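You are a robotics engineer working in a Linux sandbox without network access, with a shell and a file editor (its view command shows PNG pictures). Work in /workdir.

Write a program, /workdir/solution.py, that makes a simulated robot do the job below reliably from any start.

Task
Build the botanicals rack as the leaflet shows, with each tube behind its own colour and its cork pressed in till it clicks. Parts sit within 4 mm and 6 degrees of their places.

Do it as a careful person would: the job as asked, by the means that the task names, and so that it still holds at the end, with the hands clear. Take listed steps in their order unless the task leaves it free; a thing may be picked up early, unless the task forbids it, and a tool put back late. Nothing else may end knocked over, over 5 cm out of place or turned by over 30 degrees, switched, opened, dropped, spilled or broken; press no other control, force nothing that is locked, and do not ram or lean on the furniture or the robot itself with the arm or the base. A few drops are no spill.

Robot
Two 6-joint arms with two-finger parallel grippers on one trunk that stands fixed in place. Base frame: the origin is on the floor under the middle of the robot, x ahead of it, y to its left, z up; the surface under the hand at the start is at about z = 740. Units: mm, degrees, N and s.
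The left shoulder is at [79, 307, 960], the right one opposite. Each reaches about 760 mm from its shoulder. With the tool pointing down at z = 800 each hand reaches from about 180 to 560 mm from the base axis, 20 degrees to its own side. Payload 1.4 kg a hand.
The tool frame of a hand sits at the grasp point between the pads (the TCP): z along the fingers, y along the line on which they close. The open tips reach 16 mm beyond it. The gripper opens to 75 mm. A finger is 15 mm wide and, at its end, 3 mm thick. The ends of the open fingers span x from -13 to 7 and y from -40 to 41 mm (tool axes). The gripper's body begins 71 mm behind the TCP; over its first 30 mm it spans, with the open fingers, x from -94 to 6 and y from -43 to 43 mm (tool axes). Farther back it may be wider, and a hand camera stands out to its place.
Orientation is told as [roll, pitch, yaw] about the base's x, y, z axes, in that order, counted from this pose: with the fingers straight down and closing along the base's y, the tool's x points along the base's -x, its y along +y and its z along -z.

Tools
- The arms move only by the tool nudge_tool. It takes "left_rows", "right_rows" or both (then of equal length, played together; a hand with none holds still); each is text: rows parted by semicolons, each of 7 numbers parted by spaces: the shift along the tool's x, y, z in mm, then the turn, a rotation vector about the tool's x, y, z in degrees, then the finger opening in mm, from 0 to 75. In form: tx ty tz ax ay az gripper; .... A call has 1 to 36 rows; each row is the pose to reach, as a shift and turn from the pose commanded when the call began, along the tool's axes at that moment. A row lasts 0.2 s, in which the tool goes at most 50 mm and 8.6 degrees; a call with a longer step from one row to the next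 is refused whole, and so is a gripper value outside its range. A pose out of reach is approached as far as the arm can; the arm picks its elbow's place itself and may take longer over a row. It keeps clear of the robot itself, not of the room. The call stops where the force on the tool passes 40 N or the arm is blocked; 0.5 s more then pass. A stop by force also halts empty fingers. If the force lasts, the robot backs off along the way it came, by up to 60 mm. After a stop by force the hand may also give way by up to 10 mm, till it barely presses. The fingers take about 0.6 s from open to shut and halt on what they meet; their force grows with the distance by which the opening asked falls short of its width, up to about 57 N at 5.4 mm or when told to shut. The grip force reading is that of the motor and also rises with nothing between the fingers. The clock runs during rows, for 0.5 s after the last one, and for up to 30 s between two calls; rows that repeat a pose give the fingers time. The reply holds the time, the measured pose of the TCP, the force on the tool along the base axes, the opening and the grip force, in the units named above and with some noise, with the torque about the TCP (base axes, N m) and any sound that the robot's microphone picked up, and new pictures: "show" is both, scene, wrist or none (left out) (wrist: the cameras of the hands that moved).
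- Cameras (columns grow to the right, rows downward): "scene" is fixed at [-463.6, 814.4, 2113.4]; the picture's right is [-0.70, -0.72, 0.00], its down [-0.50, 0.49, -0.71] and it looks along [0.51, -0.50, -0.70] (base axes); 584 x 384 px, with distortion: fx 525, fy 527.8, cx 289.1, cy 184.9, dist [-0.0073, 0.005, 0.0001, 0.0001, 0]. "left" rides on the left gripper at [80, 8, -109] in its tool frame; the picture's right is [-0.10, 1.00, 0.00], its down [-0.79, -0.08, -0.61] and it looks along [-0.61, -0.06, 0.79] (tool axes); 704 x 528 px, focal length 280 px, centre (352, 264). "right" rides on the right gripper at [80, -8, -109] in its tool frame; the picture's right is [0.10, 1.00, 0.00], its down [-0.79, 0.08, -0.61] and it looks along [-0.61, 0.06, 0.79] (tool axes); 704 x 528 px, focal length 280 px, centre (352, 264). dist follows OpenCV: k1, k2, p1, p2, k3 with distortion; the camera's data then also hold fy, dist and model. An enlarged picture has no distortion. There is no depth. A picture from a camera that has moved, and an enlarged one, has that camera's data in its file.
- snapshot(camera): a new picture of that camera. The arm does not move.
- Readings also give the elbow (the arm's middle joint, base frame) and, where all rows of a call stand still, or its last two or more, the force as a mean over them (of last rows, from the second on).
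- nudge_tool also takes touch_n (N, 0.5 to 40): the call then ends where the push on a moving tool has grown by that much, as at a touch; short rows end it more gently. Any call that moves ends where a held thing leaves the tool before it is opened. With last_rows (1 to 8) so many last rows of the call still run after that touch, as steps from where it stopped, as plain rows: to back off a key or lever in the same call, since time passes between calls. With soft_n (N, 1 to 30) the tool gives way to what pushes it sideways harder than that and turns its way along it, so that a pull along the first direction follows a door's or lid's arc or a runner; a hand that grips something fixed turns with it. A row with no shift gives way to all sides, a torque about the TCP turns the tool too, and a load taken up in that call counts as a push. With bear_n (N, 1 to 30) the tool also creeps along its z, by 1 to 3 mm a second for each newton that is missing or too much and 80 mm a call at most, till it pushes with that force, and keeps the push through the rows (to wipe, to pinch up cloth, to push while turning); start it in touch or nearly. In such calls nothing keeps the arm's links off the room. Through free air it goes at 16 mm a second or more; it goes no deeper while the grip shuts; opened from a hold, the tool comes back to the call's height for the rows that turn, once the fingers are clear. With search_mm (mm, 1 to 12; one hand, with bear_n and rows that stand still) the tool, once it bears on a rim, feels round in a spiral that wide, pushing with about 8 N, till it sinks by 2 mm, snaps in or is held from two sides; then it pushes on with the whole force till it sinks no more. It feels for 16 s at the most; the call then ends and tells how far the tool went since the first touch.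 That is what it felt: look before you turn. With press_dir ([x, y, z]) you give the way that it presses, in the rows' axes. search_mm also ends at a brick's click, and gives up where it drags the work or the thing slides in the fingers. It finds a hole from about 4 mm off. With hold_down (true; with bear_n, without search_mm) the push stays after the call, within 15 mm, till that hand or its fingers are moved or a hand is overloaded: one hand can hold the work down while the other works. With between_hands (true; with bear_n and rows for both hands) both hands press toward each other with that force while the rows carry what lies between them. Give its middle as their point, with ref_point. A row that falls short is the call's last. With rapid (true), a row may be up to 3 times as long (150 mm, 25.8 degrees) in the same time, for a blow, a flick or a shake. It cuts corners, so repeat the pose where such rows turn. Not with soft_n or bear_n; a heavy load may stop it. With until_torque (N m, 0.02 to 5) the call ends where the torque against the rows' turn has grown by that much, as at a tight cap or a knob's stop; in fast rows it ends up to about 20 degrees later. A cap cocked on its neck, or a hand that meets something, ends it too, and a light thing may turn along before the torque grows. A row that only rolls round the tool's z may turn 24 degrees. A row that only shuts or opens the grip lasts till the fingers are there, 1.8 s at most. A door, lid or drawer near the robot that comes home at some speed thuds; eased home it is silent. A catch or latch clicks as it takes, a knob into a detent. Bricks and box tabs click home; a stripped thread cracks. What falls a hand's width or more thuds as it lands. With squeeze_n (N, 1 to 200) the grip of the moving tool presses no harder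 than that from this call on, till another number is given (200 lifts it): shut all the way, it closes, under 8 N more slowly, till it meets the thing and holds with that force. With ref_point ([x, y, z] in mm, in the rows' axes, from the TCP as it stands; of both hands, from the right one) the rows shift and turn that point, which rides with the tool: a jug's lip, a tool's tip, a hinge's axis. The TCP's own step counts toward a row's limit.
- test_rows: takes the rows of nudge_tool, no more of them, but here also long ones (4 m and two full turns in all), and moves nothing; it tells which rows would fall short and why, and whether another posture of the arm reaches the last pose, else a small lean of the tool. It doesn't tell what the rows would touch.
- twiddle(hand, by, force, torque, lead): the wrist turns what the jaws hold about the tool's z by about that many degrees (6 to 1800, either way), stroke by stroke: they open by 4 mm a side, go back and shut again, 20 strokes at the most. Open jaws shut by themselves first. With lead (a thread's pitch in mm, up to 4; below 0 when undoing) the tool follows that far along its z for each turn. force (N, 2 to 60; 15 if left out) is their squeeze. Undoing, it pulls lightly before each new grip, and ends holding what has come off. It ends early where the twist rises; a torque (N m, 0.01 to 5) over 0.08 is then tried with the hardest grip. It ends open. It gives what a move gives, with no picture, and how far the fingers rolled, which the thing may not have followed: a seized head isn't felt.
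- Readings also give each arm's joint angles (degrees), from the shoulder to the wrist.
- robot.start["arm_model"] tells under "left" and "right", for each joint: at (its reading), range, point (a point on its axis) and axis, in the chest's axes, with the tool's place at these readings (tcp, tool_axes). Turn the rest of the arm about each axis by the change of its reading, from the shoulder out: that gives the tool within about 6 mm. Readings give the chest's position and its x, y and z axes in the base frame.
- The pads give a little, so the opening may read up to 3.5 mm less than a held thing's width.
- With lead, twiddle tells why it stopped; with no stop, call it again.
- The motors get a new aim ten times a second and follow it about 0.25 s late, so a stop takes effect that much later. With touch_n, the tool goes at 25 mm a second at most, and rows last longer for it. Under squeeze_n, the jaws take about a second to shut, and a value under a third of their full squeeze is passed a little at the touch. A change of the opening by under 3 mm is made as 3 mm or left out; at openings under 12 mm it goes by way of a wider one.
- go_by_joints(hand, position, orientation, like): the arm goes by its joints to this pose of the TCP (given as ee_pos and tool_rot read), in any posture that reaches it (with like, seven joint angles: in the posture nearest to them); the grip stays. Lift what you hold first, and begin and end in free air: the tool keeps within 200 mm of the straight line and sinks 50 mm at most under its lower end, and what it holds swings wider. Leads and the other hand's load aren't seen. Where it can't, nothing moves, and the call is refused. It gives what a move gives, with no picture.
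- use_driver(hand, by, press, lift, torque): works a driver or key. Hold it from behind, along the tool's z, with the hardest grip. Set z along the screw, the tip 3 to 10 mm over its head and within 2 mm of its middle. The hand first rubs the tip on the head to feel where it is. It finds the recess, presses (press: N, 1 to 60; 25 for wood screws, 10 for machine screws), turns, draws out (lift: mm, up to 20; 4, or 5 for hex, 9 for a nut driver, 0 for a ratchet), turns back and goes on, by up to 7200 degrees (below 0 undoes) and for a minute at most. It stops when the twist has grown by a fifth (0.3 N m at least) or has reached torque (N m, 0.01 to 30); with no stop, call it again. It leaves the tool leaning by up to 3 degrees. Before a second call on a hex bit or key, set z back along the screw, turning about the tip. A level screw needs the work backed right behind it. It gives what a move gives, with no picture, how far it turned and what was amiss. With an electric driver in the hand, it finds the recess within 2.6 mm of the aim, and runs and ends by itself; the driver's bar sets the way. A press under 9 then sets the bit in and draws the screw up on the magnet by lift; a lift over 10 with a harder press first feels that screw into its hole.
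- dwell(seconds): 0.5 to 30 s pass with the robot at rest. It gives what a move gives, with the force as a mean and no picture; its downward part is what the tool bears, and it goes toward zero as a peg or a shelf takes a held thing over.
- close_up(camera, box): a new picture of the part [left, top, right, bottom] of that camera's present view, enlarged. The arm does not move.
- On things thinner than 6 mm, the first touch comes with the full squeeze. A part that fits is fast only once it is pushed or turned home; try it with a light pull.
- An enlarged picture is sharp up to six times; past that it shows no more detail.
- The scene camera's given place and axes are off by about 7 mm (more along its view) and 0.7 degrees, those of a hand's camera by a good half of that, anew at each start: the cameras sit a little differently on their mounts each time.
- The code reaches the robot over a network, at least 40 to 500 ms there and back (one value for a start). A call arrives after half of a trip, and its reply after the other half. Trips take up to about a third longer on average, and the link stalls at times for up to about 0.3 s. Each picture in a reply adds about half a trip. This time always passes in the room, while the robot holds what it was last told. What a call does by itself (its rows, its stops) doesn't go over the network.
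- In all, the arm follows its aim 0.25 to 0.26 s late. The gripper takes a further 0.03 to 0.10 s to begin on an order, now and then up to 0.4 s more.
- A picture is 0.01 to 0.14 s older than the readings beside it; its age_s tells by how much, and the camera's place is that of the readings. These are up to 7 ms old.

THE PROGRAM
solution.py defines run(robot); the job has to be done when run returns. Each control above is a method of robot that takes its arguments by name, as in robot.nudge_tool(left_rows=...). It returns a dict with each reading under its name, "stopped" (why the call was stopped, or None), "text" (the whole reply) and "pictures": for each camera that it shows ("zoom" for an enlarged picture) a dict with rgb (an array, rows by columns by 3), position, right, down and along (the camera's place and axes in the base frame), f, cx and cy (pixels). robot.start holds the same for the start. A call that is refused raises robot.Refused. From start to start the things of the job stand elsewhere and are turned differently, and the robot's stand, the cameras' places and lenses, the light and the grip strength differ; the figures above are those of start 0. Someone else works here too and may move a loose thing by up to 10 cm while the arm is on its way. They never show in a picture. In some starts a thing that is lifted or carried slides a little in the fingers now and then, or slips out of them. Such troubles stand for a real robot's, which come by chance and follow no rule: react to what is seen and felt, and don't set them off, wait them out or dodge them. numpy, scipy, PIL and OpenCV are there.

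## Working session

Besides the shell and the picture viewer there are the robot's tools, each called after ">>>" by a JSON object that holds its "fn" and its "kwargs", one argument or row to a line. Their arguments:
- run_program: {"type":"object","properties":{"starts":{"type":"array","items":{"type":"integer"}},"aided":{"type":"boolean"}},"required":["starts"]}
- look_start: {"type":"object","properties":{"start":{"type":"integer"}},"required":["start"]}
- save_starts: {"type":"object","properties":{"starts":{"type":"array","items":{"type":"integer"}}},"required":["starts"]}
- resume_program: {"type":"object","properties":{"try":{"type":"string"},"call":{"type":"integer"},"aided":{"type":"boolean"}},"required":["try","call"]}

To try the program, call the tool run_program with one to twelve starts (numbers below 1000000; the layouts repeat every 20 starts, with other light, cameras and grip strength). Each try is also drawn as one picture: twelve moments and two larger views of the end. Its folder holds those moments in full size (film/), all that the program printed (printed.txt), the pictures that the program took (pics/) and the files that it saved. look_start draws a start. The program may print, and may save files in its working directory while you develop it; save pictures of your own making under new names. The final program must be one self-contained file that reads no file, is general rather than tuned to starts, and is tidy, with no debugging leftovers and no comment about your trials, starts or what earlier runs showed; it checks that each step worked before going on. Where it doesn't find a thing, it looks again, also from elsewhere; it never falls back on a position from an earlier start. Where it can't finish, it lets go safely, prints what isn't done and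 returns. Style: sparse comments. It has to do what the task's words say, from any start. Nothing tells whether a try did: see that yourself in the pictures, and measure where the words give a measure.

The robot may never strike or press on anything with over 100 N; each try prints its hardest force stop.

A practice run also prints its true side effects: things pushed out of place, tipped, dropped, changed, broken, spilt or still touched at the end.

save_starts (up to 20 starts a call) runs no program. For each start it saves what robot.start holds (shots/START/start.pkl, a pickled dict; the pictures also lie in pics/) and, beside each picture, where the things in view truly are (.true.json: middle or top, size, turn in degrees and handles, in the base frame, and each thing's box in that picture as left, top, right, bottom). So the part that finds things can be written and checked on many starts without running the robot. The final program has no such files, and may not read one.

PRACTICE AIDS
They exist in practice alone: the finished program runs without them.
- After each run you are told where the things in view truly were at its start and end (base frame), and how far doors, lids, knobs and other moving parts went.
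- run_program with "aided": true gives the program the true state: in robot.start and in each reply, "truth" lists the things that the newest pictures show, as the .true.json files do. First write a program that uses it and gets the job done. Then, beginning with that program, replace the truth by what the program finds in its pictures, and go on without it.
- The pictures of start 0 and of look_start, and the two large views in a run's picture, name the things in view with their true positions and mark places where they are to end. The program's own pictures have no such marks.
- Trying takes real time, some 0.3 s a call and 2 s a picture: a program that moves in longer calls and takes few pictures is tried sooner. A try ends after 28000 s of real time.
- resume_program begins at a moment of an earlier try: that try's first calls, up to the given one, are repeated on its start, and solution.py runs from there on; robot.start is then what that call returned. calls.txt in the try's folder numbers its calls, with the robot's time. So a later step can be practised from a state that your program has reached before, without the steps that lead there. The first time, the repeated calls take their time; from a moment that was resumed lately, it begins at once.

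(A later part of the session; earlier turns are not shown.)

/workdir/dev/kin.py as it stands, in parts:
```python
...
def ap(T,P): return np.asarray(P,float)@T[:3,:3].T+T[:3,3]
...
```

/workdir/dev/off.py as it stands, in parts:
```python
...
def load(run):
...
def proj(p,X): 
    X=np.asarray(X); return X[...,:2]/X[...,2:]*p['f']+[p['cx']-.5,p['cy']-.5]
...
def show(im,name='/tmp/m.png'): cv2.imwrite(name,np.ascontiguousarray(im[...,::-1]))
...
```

```bash
cd /workdir/dev; cat > p1_geom.py <<'E'
"""Builds the botanicals rack: sides, rail, tubes, corks, pestle."""
import itertools

import cv2
import numpy as np
from scipy.spatial.transform import Rotation

TABLE = 740.0
HANDS = ("left", "right")
SIGN = {"left": 1, "right": -1}
UP = np.array([0.0, 0.0, 1.0])
DOWNWARD = np.diag([-1.0, 1.0, -1.0])
DEG = np.pi / 180
norm = np.linalg.norm


# ---------------------------------------------------------------- geometry

def exp_rot(v):
    return cv2.Rodrigues(np.asarray(v, float).reshape(3, 1))[0]


def log_rot(R):
    return Rotation.from_matrix(R).as_rotvec()


def rot_y(degrees):
    return exp_rot([0, degrees * DEG, 0])


def rot_z(degrees):
    return exp_rot([0, 0, degrees * DEG])


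def frame(R=None, p=(0, 0, 0)):
    T = np.eye(4)
    T[:3, 3] = p
    if R is not None:
        T[:3, :3] = R
    return T


def shift(x=0.0, y=0.0, z=0.0):
    return frame(None, (x, y, z))


def inv(T):
    return frame(T[:3, :3].T, -T[:3, :3].T @ T[:3, 3])


def apply(T, points):
    return np.asarray(points, float) @ T[:3, :3].T + T[:3, 3]


def step_frame(x):
    return frame(exp_rot(x[:3]), x[3:6])


def frame_step(T):
    return np.r_[log_rot(T[:3, :3]), T[:3, 3]]


def adjoint(T):
    """Carries a small step (turn, shift) from T's own axes to its parent's."""
    R, A = T[:3, :3], np.zeros((6, 6))
    A[:3, :3] = A[3:, 3:] = R
    A[3:, :3] = np.cross(T[:3, 3], R.T).T
    return A


def standing(x, y, yaw, z=TABLE):
    return frame(rot_z(yaw), (x, y, z))


def yaw_of(T):
    return np.degrees(np.arctan2(T[1, 0], T[0, 0]))


def lean_of(T):
    return np.degrees(np.arccos(np.clip(T[2, 2], -1, 1)))


def wrap(angle, period=360):
    return (angle + period / 2) % period - period / 2


def unit(v):
    return v / (norm(v, axis=-1, keepdims=True) + 1e-12)


def tool_pose(p, yaw=0.0, tilt=0.0):
    """Fingers down, leaning by tilt so that they point along the heading yaw."""
    return frame(rot_z(yaw) @ rot_y(-tilt) @ DOWNWARD, p)


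def between(A, B, t):
    turn = log_rot(A[:3, :3].T @ B[:3, :3])
    return frame(A[:3, :3] @ exp_rot(turn * t), A[:3, 3] + t * (B[:3, 3] - A[:3, 3]))


def orthonormal(M):
    u, _, vt = np.linalg.svd(M)
    return u @ vt


def spread(turn, move):
    """Information matrix of a pose known to so many degrees and millimetres."""
    return np.diag(1 / np.r_[np.ones(3) * turn * DEG, np.ones(3) * move] ** 2)


class Chain:
    """Kinematics of one arm, from the robot's own arm model."""
    JOINTS = [0, 1, 3, 4, 5, 6]

    def __init__(self, start, hand):
        model = start["arm_model"][hand]
        chest = frame(np.array(start["chest axes"]).T, start["chest position"])
        self.at = np.array(model["at"])[self.JOINTS]
        self.range = np.array(model["range"])[self.JOINTS]
        self.points = apply(chest, np.array(model["point"])[self.JOINTS])
        self.axes = unit(np.array(model["axis"])[self.JOINTS] @ chest[:3, :3].T)
        self.home = frame(orthonormal(chest[:3, :3] @ np.array(model["tool_axes"]).T),
                          apply(chest, model["tcp"]))

    def forward(self, q):
        T, points, axes = np.eye(4), [], []
        for point, axis, turn in zip(self.points, self.axes, (q - self.at) * DEG):
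            points.append(T[:3, :3] @ point + T[:3, 3])
            axes.append(T[:3, :3] @ axis)
            R = exp_rot(axis * turn)
            T = T @ frame(R, point - R @ point)
        return T @ self.home, np.array(points), np.array(axes)

    def solve(self, T, q=None):
        """Joint angles for a pose, and how far they fall short of it."""
        q = np.array([0, 30, 80, 60, 90, 0] if q is None else q, float)
        for _ in range(40):
            F, points, axes = self.forward(q)
            error = np.r_[T[:3, 3] - F[:3, 3], 200 * log_rot(T[:3, :3] @ F[:3, :3].T)]
            if norm(error) < 0.05:
                break
            jac = np.vstack([np.cross(axes, F[:3, 3] - points).T, 200 * axes.T])
            dq = np.linalg.solve(jac.T @ jac + 25 * np.eye(6), jac.T @ error) / DEG
            q = np.clip(q + dq * min(1, 25 / abs(dq).max()), *self.range.T)
        return q, norm(error)
E
cat > /tmp/t9.py <<'E'
import sys; sys.path.insert(0,'/workdir/dev')
from off import *
V,cams=pickle.load(open('/workdir/dev/fing2.pkl','rb'))
# mask hull check
FING={-1:[[6,0,16],[-5,0,16],[6,-3.3,13],[-5,-3.3,13],[6,-7.5,-12],[-30,0,-12]],}
L,P=load('006_start3')
o=[]
def hulls(w):
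    H=[]
    for s in (-1,1):
        H.append(np.array([[6,0,16],[-5,0,16],[6,3.3,13],[6,7.5,-12],[6,0,-12],[-29,0,-12]])*[1,s,1]+[0,s*w/2,0])
        H.append(np.array([[6,7.5,-12],[6,0,-12],[-29,0,-12],[-62,0,-48],[6,25,-49],[6,26,-72],[6,0,-72],[-62,25,-72]])*[1,s,1]+[0,s*w/2,0])
    H.append(np.array(list(itertools.product((7,-90),(w/2-40,w/2+26),(-55,-75)))))
    H.append(np.array(list(itertools.product((2,-90),(-44,44),(-59,-100)))))
    H.append(np.array(list(itertools.product((-10,-90),(-40,40),(-100,-125)))))
    return H
import itertools
for h in ('left','right'):
  for p in [p for p in P if p['h']==h][1:5]:
    im=(255*(p['rgb']/255.)**.6).astype('u1')
    if h=='right': im=np.ascontiguousarray(im[:,::-1])
    for H in hulls(p['w']):
        X=ap(inv(cams[(3,h)]),H); cv2.polylines(im,[cv2.convexHull(np.int32(proj(p,X)))],True,(255,0,0))
    o.append(im[190:,90:630])
show(np.vstack([np.hstack(o[i:i+3]) for i in (0,4)]))
E
python3 /tmp/t9.py
```

```text
(no output)
```

View /tmp/m.png

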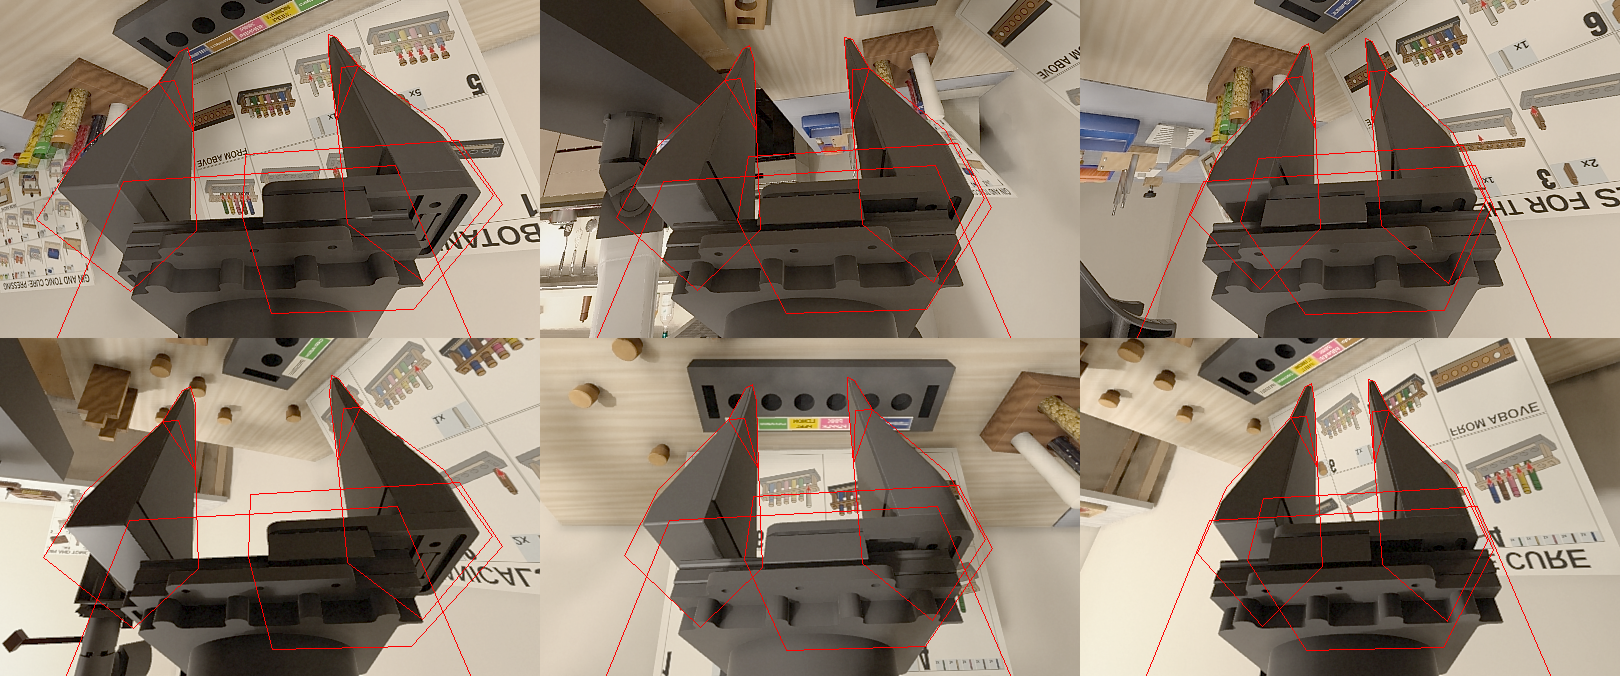

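```bash
cd /workdir/dev; cat > p2_see.py <<'E'


# ------------------------------------------------- pictures and edge fitting
# An edge sample is a row: point, direction, outward direction, kind of contrast.

ANY, DARK, LIGHT, WARM = range(4)


class View:
    """A hand camera's picture; cam is the best guess of where it was taken."""

    def __init__(self, picture, hand, q, tool, width):
        self.rgb = picture["rgb"].astype(np.float32)
        self.f = picture["f"]
        self.centre = np.array([picture["cx"], picture["cy"]]) - 0.5
        self.size = np.array(self.rgb.shape[1::-1])
        self.hand, self.q, self.tool, self.width = hand, q, tool, width
        self.cam = self.mount = self.free = None
        self.grey = self.rgb @ np.float32([0.35, 0.5, 0.15])
        soft = np.log(cv2.GaussianBlur(self.rgb, (0, 0), 0.8) + 6)
        self.warm = soft[..., 0] - soft[..., 2]

    def pixels(self, X):
        return X[..., :2] / np.maximum(X[..., 2:], 1) * self.f + self.centre

    def project(self, points):
        return self.pixels(apply(inv(self.cam), points))

    def on_level(self, uv, z):
        ray = self.cam[:3, :3] @ np.r_[(np.asarray(uv) - self.centre) / self.f, 1]
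        return self.cam[:3, 3] + ray * (z - self.cam[2, 3]) / min(ray[2], -1e-3)

    def set_mount(self, mount):
        """Also marks the pixels that the gripper hides."""
        self.mount = mount
        hidden = np.zeros(self.rgb.shape[:2], np.uint8)
        for part in gripper_parts(self.width, SIGN[self.hand]):
            uv = np.clip(self.pixels(apply(inv(mount), part)), -9000, 9000)
            cv2.fillConvexPoly(hidden, cv2.convexHull(np.int32(uv.round())), 1)
        grow = 2 * int(self.f / 200) + 3
        self.free = 1 - cv2.dilate(hidden, np.ones((grow, grow), np.uint8)).astype(np.float32)

    def level(self, z, corner, shape, step):
        """Pixels of a level grid at height z, and where that grid is in sight."""
        grid = np.moveaxis(np.indices(shape), 0, -1) * step + corner
        X = apply(inv(self.cam), np.dstack([grid, np.full(shape, z)]))
        uv = self.pixels(X)
        return uv, sample(self.free, uv) * (X[..., 2] > 20)


def sample(image, uv):
    flat = np.clip(uv, -9999, 9999).astype(np.float32)
    flat = flat.reshape(-1, flat.shape[-2] if flat.ndim > 2 else 1, 2)
    out = cv2.remap(image, flat[..., 0], flat[..., 1], cv2.INTER_LINEAR)
    return out.reshape(uv.shape[:-1] + image.shape[2:])


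def box_corners(xs, ys, zs):
    return np.array(list(itertools.product(xs, ys, zs)), float)


def gripper_parts(width, sign):
    """Convex pieces of the gripper in the tool's axes."""
    tip = [[6, 0, 16], [-5, 0, 16], [6, 3.3, 13], [6, 7.5, -12], [6, 0, -12], [-29, 0, -12]]
    root = [[6, 7.5, -12], [6, 0, -12], [-29, 0, -12], [-62, 0, -48], [6, 24, -50],
            [6, 25, -66], [6, 0, -66], [-62, 25, -66]]
    parts = [(np.array(piece) + [0, width / 2, 0]) * [1, side, 1]
             for side in (-1, 1) for piece in (tip, root)]
    parts.append(box_corners((4, -90), (sign * (width / 2 - 40), sign * (width / 2 + 25)), (-58, -72)))
    parts.append(box_corners((-4, -90), (-44, 44), (-62, -100)))
    return parts


def line(a, b, out, kind, pitch=4.0, margin=1.5):
    a, b = np.array(a, float), np.array(b, float)
    length = norm(b - a)
    n = max(1, int((length - 2 * margin) / pitch + 0.5))
    along = margin + (np.arange(n) + 0.5) / n * (length - 2 * margin)
    rest = np.r_[(b - a) / length, out, kind]
    return np.c_[a + along[:, None] * rest[:3], np.tile(rest, (n, 1))]


def rectangle(x, y, z, hx, hy, kind, pitch=4.0):
    return np.vstack(
        [line((x + s * hx, y - hy, z), (x + s * hx, y + hy, z), (s, 0, 0), kind, pitch) for s in (-1, 1)]
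        + [line((x - hx, y + s * hy, z), (x + hx, y + s * hy, z), (0, s, 0), kind, pitch) for s in (-1, 1)])


def arc(x, y, z, r, kind, start=0.0, end=2 * np.pi, n=16, rise=0.0):
    a = start + (np.arange(n) + 0.5) / n * (end - start)
    c, s, o = np.cos(a), np.sin(a), np.zeros(n)
    return np.c_[x + r * c, y + r * s, z + o, -s, c, o, c, s, rise + o, kind + o]


def box_edges(low, high, eye, kind, inner=None, pitch=4.0):
    """Outline of a box seen from eye; with inner, also the edges between seen faces."""
    ends, rows = (np.array(low, float), np.array(high, float)), []
    for i, j, si, sj in itertools.product(range(3), range(3), (0, 1), (0, 1)):
        if i >= j:
            continue
        seen = [(eye[k] - ends[s][k]) * (2 * s - 1) > 0 for k, s in ((i, si), (j, sj))]
        if not any(seen) or (all(seen) and inner is None):
            continue
        a, b, out = ends[0].copy(), ends[1].copy(), np.zeros(3)
        a[i] = b[i] = ends[si][i]
        a[j] = b[j] = ends[sj][j]
        out[i], out[j] = 2 * si - 1, 2 * sj - 1
        rows.append(line(a, b, out, inner if all(seen) else kind, pitch))
    return np.vstack(rows)


def hides(solids, eye, points):
    """Which points lie behind any of the solids (pose, low, high, round) seen from eye."""
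    hidden = np.zeros(len(points), bool)
    for T, low, high, is_round in solids:
        o = apply(inv(T), eye)
        d = apply(inv(T), points) - o + 1e-9
        t0, t1 = (np.array(low) - o) / d, (np.array(high) - o) / d
        enter, leave = np.minimum(t0, t1).max(1), np.maximum(t0, t1).min(1)
        if is_round:
            a, b = (d[:, :2] ** 2).sum(1), d[:, :2] @ o[:2]
            gap = b * b - a * (o[:2] @ o[:2] - high[0] ** 2)
            root = np.sqrt(np.maximum(gap, 0))
            enter = np.maximum(enter, (-b - root) / a)
            leave = np.where(gap > 0, np.minimum(leave, (root - b) / a), -1)
        hidden |= (enter < leave) & (leave > 0) & (enter < 1 - 0.7 / norm(d, axis=1))
    return hidden


def find_edges(view, uv, along, out, kinds, reach):
    """Offset along out (pixels) and clearness of the best edge near each sample."""
    step = max(0.5, reach / 16)
    s = np.arange(-int(reach / step) - 4, int(reach / step) + 5) * step
    spots = uv[:, None] + s[None, :, None] * out[:, None]
    offsets = np.array([-2, -1, 0, 1, 2]) * max(0.8, view.f / 500)
    grey, warm = (sum(sample(image, spots + k * along[:, None]) for k in offsets) / 5
                  for image in (view.grey, view.warm))

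    def slope(p):
        return (p[:, 4:] + 2 * p[:, 3:-1] - 2 * p[:, 1:-3] - p[:, :-4]) / 4

    dg, dw, level = slope(grey), slope(warm), (grey[:, 4:] + grey[:, :-4]) / 2 + 25
    s, kinds = s[2:-2], kinds[:, None]
    sharp = np.select([kinds == DARK, kinds == LIGHT, kinds == WARM],
                      [dg / level, -dg / level, abs(dg) / level * 0.6 - dw * 0.8],
                      np.hypot(dg / level, dw * 0.6))
    peak = (sharp[:, 1:-1] >= sharp[:, :-2]) & (sharp[:, 1:-1] >= sharp[:, 2:])
    score = np.sqrt(np.clip(sharp[:, 1:-1], 0, None)) * np.exp(-0.5 * (s[1:-1] / reach) ** 2) * peak
    i, rows = score.argmax(1) + 1, np.arange(len(uv))
    tied = np.where((kinds == DARK) | (kinds == LIGHT), sharp * level / level[rows, i][:, None], sharp)
    a, b, c = tied[rows, i - 1], tied[rows, i], tied[rows, i + 1]
    offset = s[i] + step * np.clip((a - c) / np.minimum(2 * (a - 2 * b + c), -1e-6), -1.5, 1.5)
    return offset, np.clip((b - 0.015) / 0.05, 0, 1) * (score.max(1) > 0)


def edge_matches(view, T, edges, solids, reach):
    """Pairs the samples of a thing at pose T with edges in the picture."""
    to_cam = inv(view.cam) @ T
    X = apply(to_cam, edges[:, :3])
    uv = view.pixels(X)
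    along = unit(view.pixels(apply(to_cam, edges[:, :3] + 0.2 * edges[:, 3:6])) - uv)
    out = along[:, ::-1] * [1, -1]
    outward = view.pixels(apply(to_cam, edges[:, :3] + 0.2 * edges[:, 6:9])) - uv
    out *= np.where((out * outward).sum(1) < 0, -1, 1)[:, None]
    keep = (X[:, 2] > 15) & ((uv > 5) & (uv < view.size - 6)).all(1)
    if view.free is not None:
        for side in (-2, 2):
            keep &= sample(view.free, uv + side * out) > 0.5
    keep &= ~hides(solids, view.cam[:3, 3], apply(T, edges[:, :3]))
    if not keep.any():
        return np.zeros((0, 3)), np.zeros((0, 2)), np.zeros((0, 2)), np.zeros(0)
    offset, clear = find_edges(view, uv[keep], along[keep], out[keep], edges[keep, 9], reach)
    return edges[keep, :3], uv[keep] + offset[:, None] * out[keep], out[keep], clear


class Fit:
    """A fitted pose: info is what the pictures alone tell, good the share of edges met."""

    def __init__(self, T, info, good, count):
        self.T, self.info, self.good, self.count = T, info, good, count


def fit_pose(views, T, edges_of, prior, reaches=(6, 3, 2), solids=(), anchor=None):
    """Moves a thing's pose until its edges lie on those in the views."""
    anchor = T if anchor is None else anchor
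    for reach in reaches:
        matches = []
        for view in views:
            zoom = view.f / 280
            edges = edges_of(apply(inv(T), view.cam[:3, 3]))
            matches.append((view, zoom ** 0.5) + edge_matches(
                view, T, edges, solids, reach * zoom ** (1 if reach > 2 else 0.6)))
        for scale in (reach / 2, reach / 3, reach / 5, reach / 5):
            info, pull, met, count = np.zeros((6, 6)), np.zeros(6), 0.0, 0
            for view, coarse, P, target, out, clear in matches:
                to_cam = inv(view.cam) @ T
                X = apply(to_cam, P)
                miss = ((view.pixels(X) - target) * out).sum(1) / coarse
                G = np.c_[out, -(out * X[:, :2]).sum(1) / X[:, 2]] * view.f / X[:, 2:] / coarse
                G = G @ to_cam[:3, :3]
                jac = np.c_[np.cross(P, G), G]
                weight = clear / (1 + (miss / scale) ** 2) ** 1.5 / (2.5 * scale) ** 2
                info += jac.T @ (jac * weight[:, None])
                pull += jac.T @ (weight * miss)
                met += ((abs(miss) < 0.9) & (clear > 0.2)).sum()
                count += len(P)
            T = T @ step_frame(-np.linalg.solve(info + prior, pull + prior @ frame_step(inv(anchor) @ T)))
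    return Fit(T, info, met / max(count, 1), count)


# ------------------------------------------------------ the camera's mount

FINGER_OUTLINE = (
    (-1, -1, [[6.07, -3.28, 11.87], [5.99, -5.07, 2.0], [6.18, -7.51, -12.47], [6.21, -19.4, -41.1]]),
    (-1, 1, [[9.13, -0.66, 14.13], [-4.3, -0.22, 15.53], [-17.85, -0.36, 1.24], [-37.33, -1.68, -20.17]]),
    (1, 1, [[5.91, 3.03, 11.82], [5.94, 6.9, -9.99], [6.16, 7.48, -13.09], [6.12, 13.92, -28.36],
            [5.99, 22.12, -47.59]]),
    (1, -1, [[4.49, 0.03, 15.63], [-5.03, -0.07, 15.44], [-17.83, -0.1, 0.69], [-30.99, 0.83, -13.56],
             [-39.91, 1.43, -23.57]]))


def finger_edges(width, hand):
    rows = []
    for side, out, corners in FINGER_OUTLINE:
        corners = (np.array(corners) + [0, side * width / 2, 0]) * [1, SIGN[hand], 1]
        rows += [line(a, b, (0, out * SIGN[hand], 0), DARK, 3, 0.5) for a, b in zip(corners, corners[1:])]
    return np.vstack(rows)


def fit_mount(views, nominal):
    """The camera's pose in the tool's axes, from the open fingers' outline."""
    edges = finger_edges(np.mean([v.width for v in views]), views[0].hand)
    shifts = box_corners(np.arange(-11, 12), np.arange(-11, 12), np.arange(-22, 23, 2))
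    X = apply(inv(nominal), edges[:, :3])
    score = 0
    for view in views:
        uv = view.pixels(X)
        along = unit(view.pixels(apply(inv(nominal), edges[:, :3] + edges[:, 3:6])) - uv)
        out = along[:, ::-1] * [1, -1]
        out *= 2 * np.sign(out[:, :1] * edges[:, 7:8])
        light = np.log(cv2.GaussianBlur(view.grey, (0, 0), 1.2) + 10)
        uv = view.pixels(X - shifts[:, None])
        score = score + np.clip(sample(light, uv + out) - sample(light, uv - out), -0.3, 0.6).mean(1)
    guess = nominal @ shift(*shifts[score.argmax()])
    for view in views:
        view.cam, view.free = np.eye(4), None
    return inv(fit_pose(views, inv(guess), lambda eye: edges, spread(0.25, 8), (3, 2, 2)).T)
E
cat > p3_things.py <<'E'


# ------------------------------------------------------------- the parts
# Each part's own frame stands in the middle of its underside.

BASE_TOP, SLOT_X = 24.0, 140.0
HOLES = np.array([-105.0, -63.0, -21.0, 21.0, 63.0, 105.0])
BASE_MARKS = np.vstack(
    [rectangle(0, -35, BASE_TOP + 0.2, 126, 11, LIGHT)]
    + [rectangle(s * SLOT_X, 0, BASE_TOP, 7.5, 25.5, DARK) for s in (-1, 1)]
    + [arc(x, 0, BASE_TOP, 13.5, DARK) for x in HOLES])


def base_edges(eye):
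    return np.vstack([box_edges((-160, -50, 0), (160, 50, BASE_TOP), eye, DARK), BASE_MARKS])


def match_shape(feature, seen, template, step, yaws):
    """Best (score, cell, yaw) for each turn of a template laid on a level map."""
    results = []
    for yaw in yaws:
        turned = template(apply(frame(rot_z(-yaw)), np.dstack(
            [*(np.indices((2 * (n := int(190 / step)) + 1,) * 2) - n) * step, np.zeros((2 * n + 1,) * 2)])))
        turned = turned.astype(np.float32)
        score = cv2.filter2D(feature * seen, -1, turned, borderType=cv2.BORDER_CONSTANT) / abs(turned).sum()
        cell = np.unravel_index(score.argmax(), score.shape)
        results.append((score[cell], np.array(cell), yaw))
    return sorted(results, key=lambda r: -r[0])


def base_template(P):
    x, y = abs(P[..., 0]), P[..., 1]
    return np.select([(x < 124) & (abs(y + 35) < 10), (x < 156) & (abs(y) < 47), (x < 180) & (abs(y) < 70)],
                     [-2.5, 1.0, -1.0])


def search_base(view, solids=()):
    corner, step = np.array([130.0, -480.0]), 4.0
    uv, seen = view.level(TABLE + BASE_TOP, corner, (160, 220), step)
    if seen.sum() < 500:
        return None
    light = sample(cv2.GaussianBlur(view.rgb.max(2), (0, 0), 1), uv)
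    dark = np.clip((0.5 - light / np.percentile(light[seen > 0.5], 70)) * 8, -1, 1).astype(np.float32)
    best = None
    for _, cell, yaw in match_shape(dark, seen.astype(np.float32), base_template, step, range(0, 360, 5))[:3]:
        T = standing(*(corner + cell * step), yaw)
        fit = fit_pose([view], T, base_edges, spread(5, 25), (14, 10, 7, 5, 3, 2, 2), solids)
        if best is None or fit.good * fit.count > best.good * best.count:
            best = fit
    return best
E
cat > lib.py <<'E'
import glob,pickle,json,os
for f in sorted(glob.glob('/workdir/dev/p[1-9]_*.py')): exec(compile(open(f).read(),f,'exec'))
np.set_printoptions(precision=2,suppress=True,linewidth=170)
def cam_of(p): return frame(orthonormal(np.array([p['right'],p['down'],p['along']]).T),p['position'])
def read_pose(r,h): return frame(Rotation.from_euler('xyz',r[h+'_tool_rot'],degrees=True).as_matrix()@DOWNWARD,r[h+'_ee_pos'])
def loadv(run):
    L=pickle.load(open(glob.glob(f'/workdir/runs/{run}/log.pkl')[0],'rb')); out=[]; last=None
    for name,k,r in L:
        if 'left_ee_pos' in r: last=r
        for c,p in (r.get('pictures') or {}).items():
            h=k['camera'] if c=='zoom' else c
            if h=='scene': continue
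            v=View(p,h,np.array(last[h+'_joint angles'])[Chain.JOINTS],read_pose(last,h),last[h+'_gripper_width'])
            v.given=cam_of(p); v.tag=name; v.r=last; v.cmd=k.get('cmd',{}).get(h); out.append(v)
    return L,out
def overlay(v,T,E,im=None,col=(255,0,0),s=1,solids=(),gam=.7):
    if im is None: im=cv2.resize((255*(v.rgb/255)**gam).astype('u1'),None,fx=s,fy=s,interpolation=cv2.INTER_CUBIC)
    if callable(E): E=E(apply(inv(T),v.cam[:3,3]))
    P=apply(T,E[:,:3]); P=P[~hides(solids,v.cam[:3,3],P)]
    for u in (v.project(P)+.5)*s-.5:
        if abs(u).max()<5000: cv2.circle(im,tuple(np.int32(np.round(u*16))),14,col,-1,cv2.LINE_AA,4)
    return im
def show(ims,n=3,name='/tmp/m.png',s=1):
    if isinstance(ims,np.ndarray): ims=[ims]; n=1
    h=max(i.shape[0] for i in ims); w=max(i.shape[1] for i in ims)
    ims=[cv2.copyMakeBorder(np.ascontiguousarray(i).astype('u1'),0,h-i.shape[0],0,w-i.shape[1],0) for i in ims]
    while len(ims)%n: ims.append(np.zeros_like(ims[0]))
    im=np.vstack([np.hstack(ims[i:i+n]) for i in range(0,len(ims),n)])
    if s!=1: im=cv2.resize(im,None,fx=s,fy=s,interpolation=cv2.INTER_AREA)
    cv2.imwrite(name,np.ascontiguousarray(im[...,::-1]))
def truth(s):
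    out=[]
    for c in ('scene','left','right'):
        for x in json.load(open(f'/workdir/shots/{s%20}/pics/000_{c}.true.json'))['things']:
            if not any(o['name']==x['name'] and o['centre']==x['centre'] for o in out): out.append(x)
    return out
def tpose(t): return standing(*t['centre'][:2],t['yaw'],t['foot_top_z'][0])
def dstep(T): x=frame_step(T); return np.r_[x[:3]/DEG,x[3:]]
E
cat > /tmp/t10.py <<'E'
import sys,time; sys.path.insert(0,'/workdir/dev')
from lib import *
data=[]; bad=[]
for s in (0,2,3,6,7,18):
    L,V=loadv(f'006_start{s}'); B=tpose([t for t in truth(s) if 'base' in t['name']][0])
    for h in HANDS:
        vs=[v for v in V if v.hand==h]
        nom=inv(vs[0].tool)@vs[0].given
        M=fit_mount([v for v in vs if v.width>74][:4],nom)
        o=[]; t=time.time()
        for v in vs[1:]:
            v.set_mount(M); v.cam=v.given@inv(nom)@M
            f=search_base(v); C=B@inv(f.T)@v.cam
            tool=v.given@inv(nom); e=dstep(inv(tool)@C@inv(M))
            o.append(f'{f.good:.2f}')
            if f.good>.55: data.append((s,h,v.q,tool,C@inv(M),f.info,v.cmd,v.r[h+'_contact_force'],f.T,v.cam,M))
            else: bad.append(overlay(v,f.T,base_edges))
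        print(s,h,dstep(inv(nom)@M),' '.join(o),round((time.time()-t)/20,2))
pickle.dump(data,open('/workdir/dev/kdata.pkl','wb'))
if bad: show(bad[:12],4,s=.7)
E
python3 /tmp/t10.py
```

```text
0 left [-0.01 -0.19 -0.34 -2.61  2.49 -7.03] 0.44 0.89 0.33 0.32 0.46 0.39 0.28 0.89 0.91 0.85 0.87 0.44 0.45 1.00 0.31 0.43 0.32 0.33 0.24 0.44 0.27
0 right [ 0.04  0.06  0.3   0.25 -0.13 -6.92] 0.62 0.33 0.95 0.91 0.86 0.80 0.26 0.94 0.35 0.39 0.82 0.35 0.65 0.28 0.43 0.28 0.87 0.29 0.35 0.94 0.29
2 left [-0.21  0.02  0.02  5.9   1.62 -1.75] 1.00 1.00 0.27 0.24 1.00 1.00 0.18 1.00 0.93 0.27 0.99 0.61 1.00 0.26 0.96 0.25 0.27 1.00 1.00 1.00 0.3
2 right [ 0.16 -0.04 -0.11 -0.54  2.35 -1.17] 0.51 0.63 0.26 0.40 0.48 0.46 0.57 0.25 0.26 0.50 0.35 0.26 0.41 0.29 0.49 0.50 0.50 0.51 0.21 0.53 0.28
3 left [-0.03  0.    0.13  1.98 -1.54 -2.61] 1.00 0.36 1.00 1.00 0.24 1.00 1.00 0.98 0.24 1.00 0.60 1.00 1.00 0.31 1.00 0.97 0.35 0.68 0.65 0.31 0.26
3 right [-0.17 -0.01  0.14 -0.5  -2.74 -3.34] 0.99 0.29 0.96 0.95 0.67 0.95 0.95 1.00 0.92 0.96 0.97 1.00 1.00 1.00 1.00 0.99 0.99 0.97 1.00 1.00 0.24
6 left [ 0.19  0.05  0.16 -3.35  3.68  0.21] 0.86 0.40 0.38 0.82 0.39 0.82 0.80 0.83 0.84 0.36 0.85 0.33 0.84 0.84 0.83 0.83 0.34 0.82 0.34 0.82 0.26
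6 right [-0.05 -0.01  0.01  1.3  -3.83 -0.01] 0.42 0.42 0.46 0.77 0.30 0.33 0.32 0.28 0.50 0.37 0.42 0.35 0.37 0.74 0.34 0.33 0.39 0.31 0.35 0.36 0.28
7 left [ 0.18 -0.09 -0.08  1.93 -2.57 -2.7 ] 0.87 0.86 0.89 0.39 0.38 0.90 0.90 0.85 0.40 0.95 0.43 0.81 0.86 0.89 0.24 0.44 0.40 0.86 0.85 0.87 0.27
7 right [-0.11 -0.17 -0.36  1.13  0.04  8.18] 0.95 0.28 0.36 0.42 0.44 0.34 0.41 0.62 0.36 0.38 0.33 0.97 0.49 0.99 0.41 0.36 0.95 0.35 0.43 0.36 0.28
18 left [-0.14 -0.09 -0.31  3.96  2.72 -2.38] 0.25 0.92 0.97 0.96 0.32 0.29 0.95 0.31 0.30 0.94 0.38 0.97 0.90 0.91 0.97 0.97 0.28 0.93 0.96 0.98 0.25
18 right [ 0.29 -0.15 -0.31  0.27  5.07  7.05] 0.55 0.83 0.95 0.91 0.78 0.85 0.86 0.90 0.87 0.88 0.93 0.78 0.92 0.96 0.79 0.92 0.53 0.96 0.80 0.90 0.24
```

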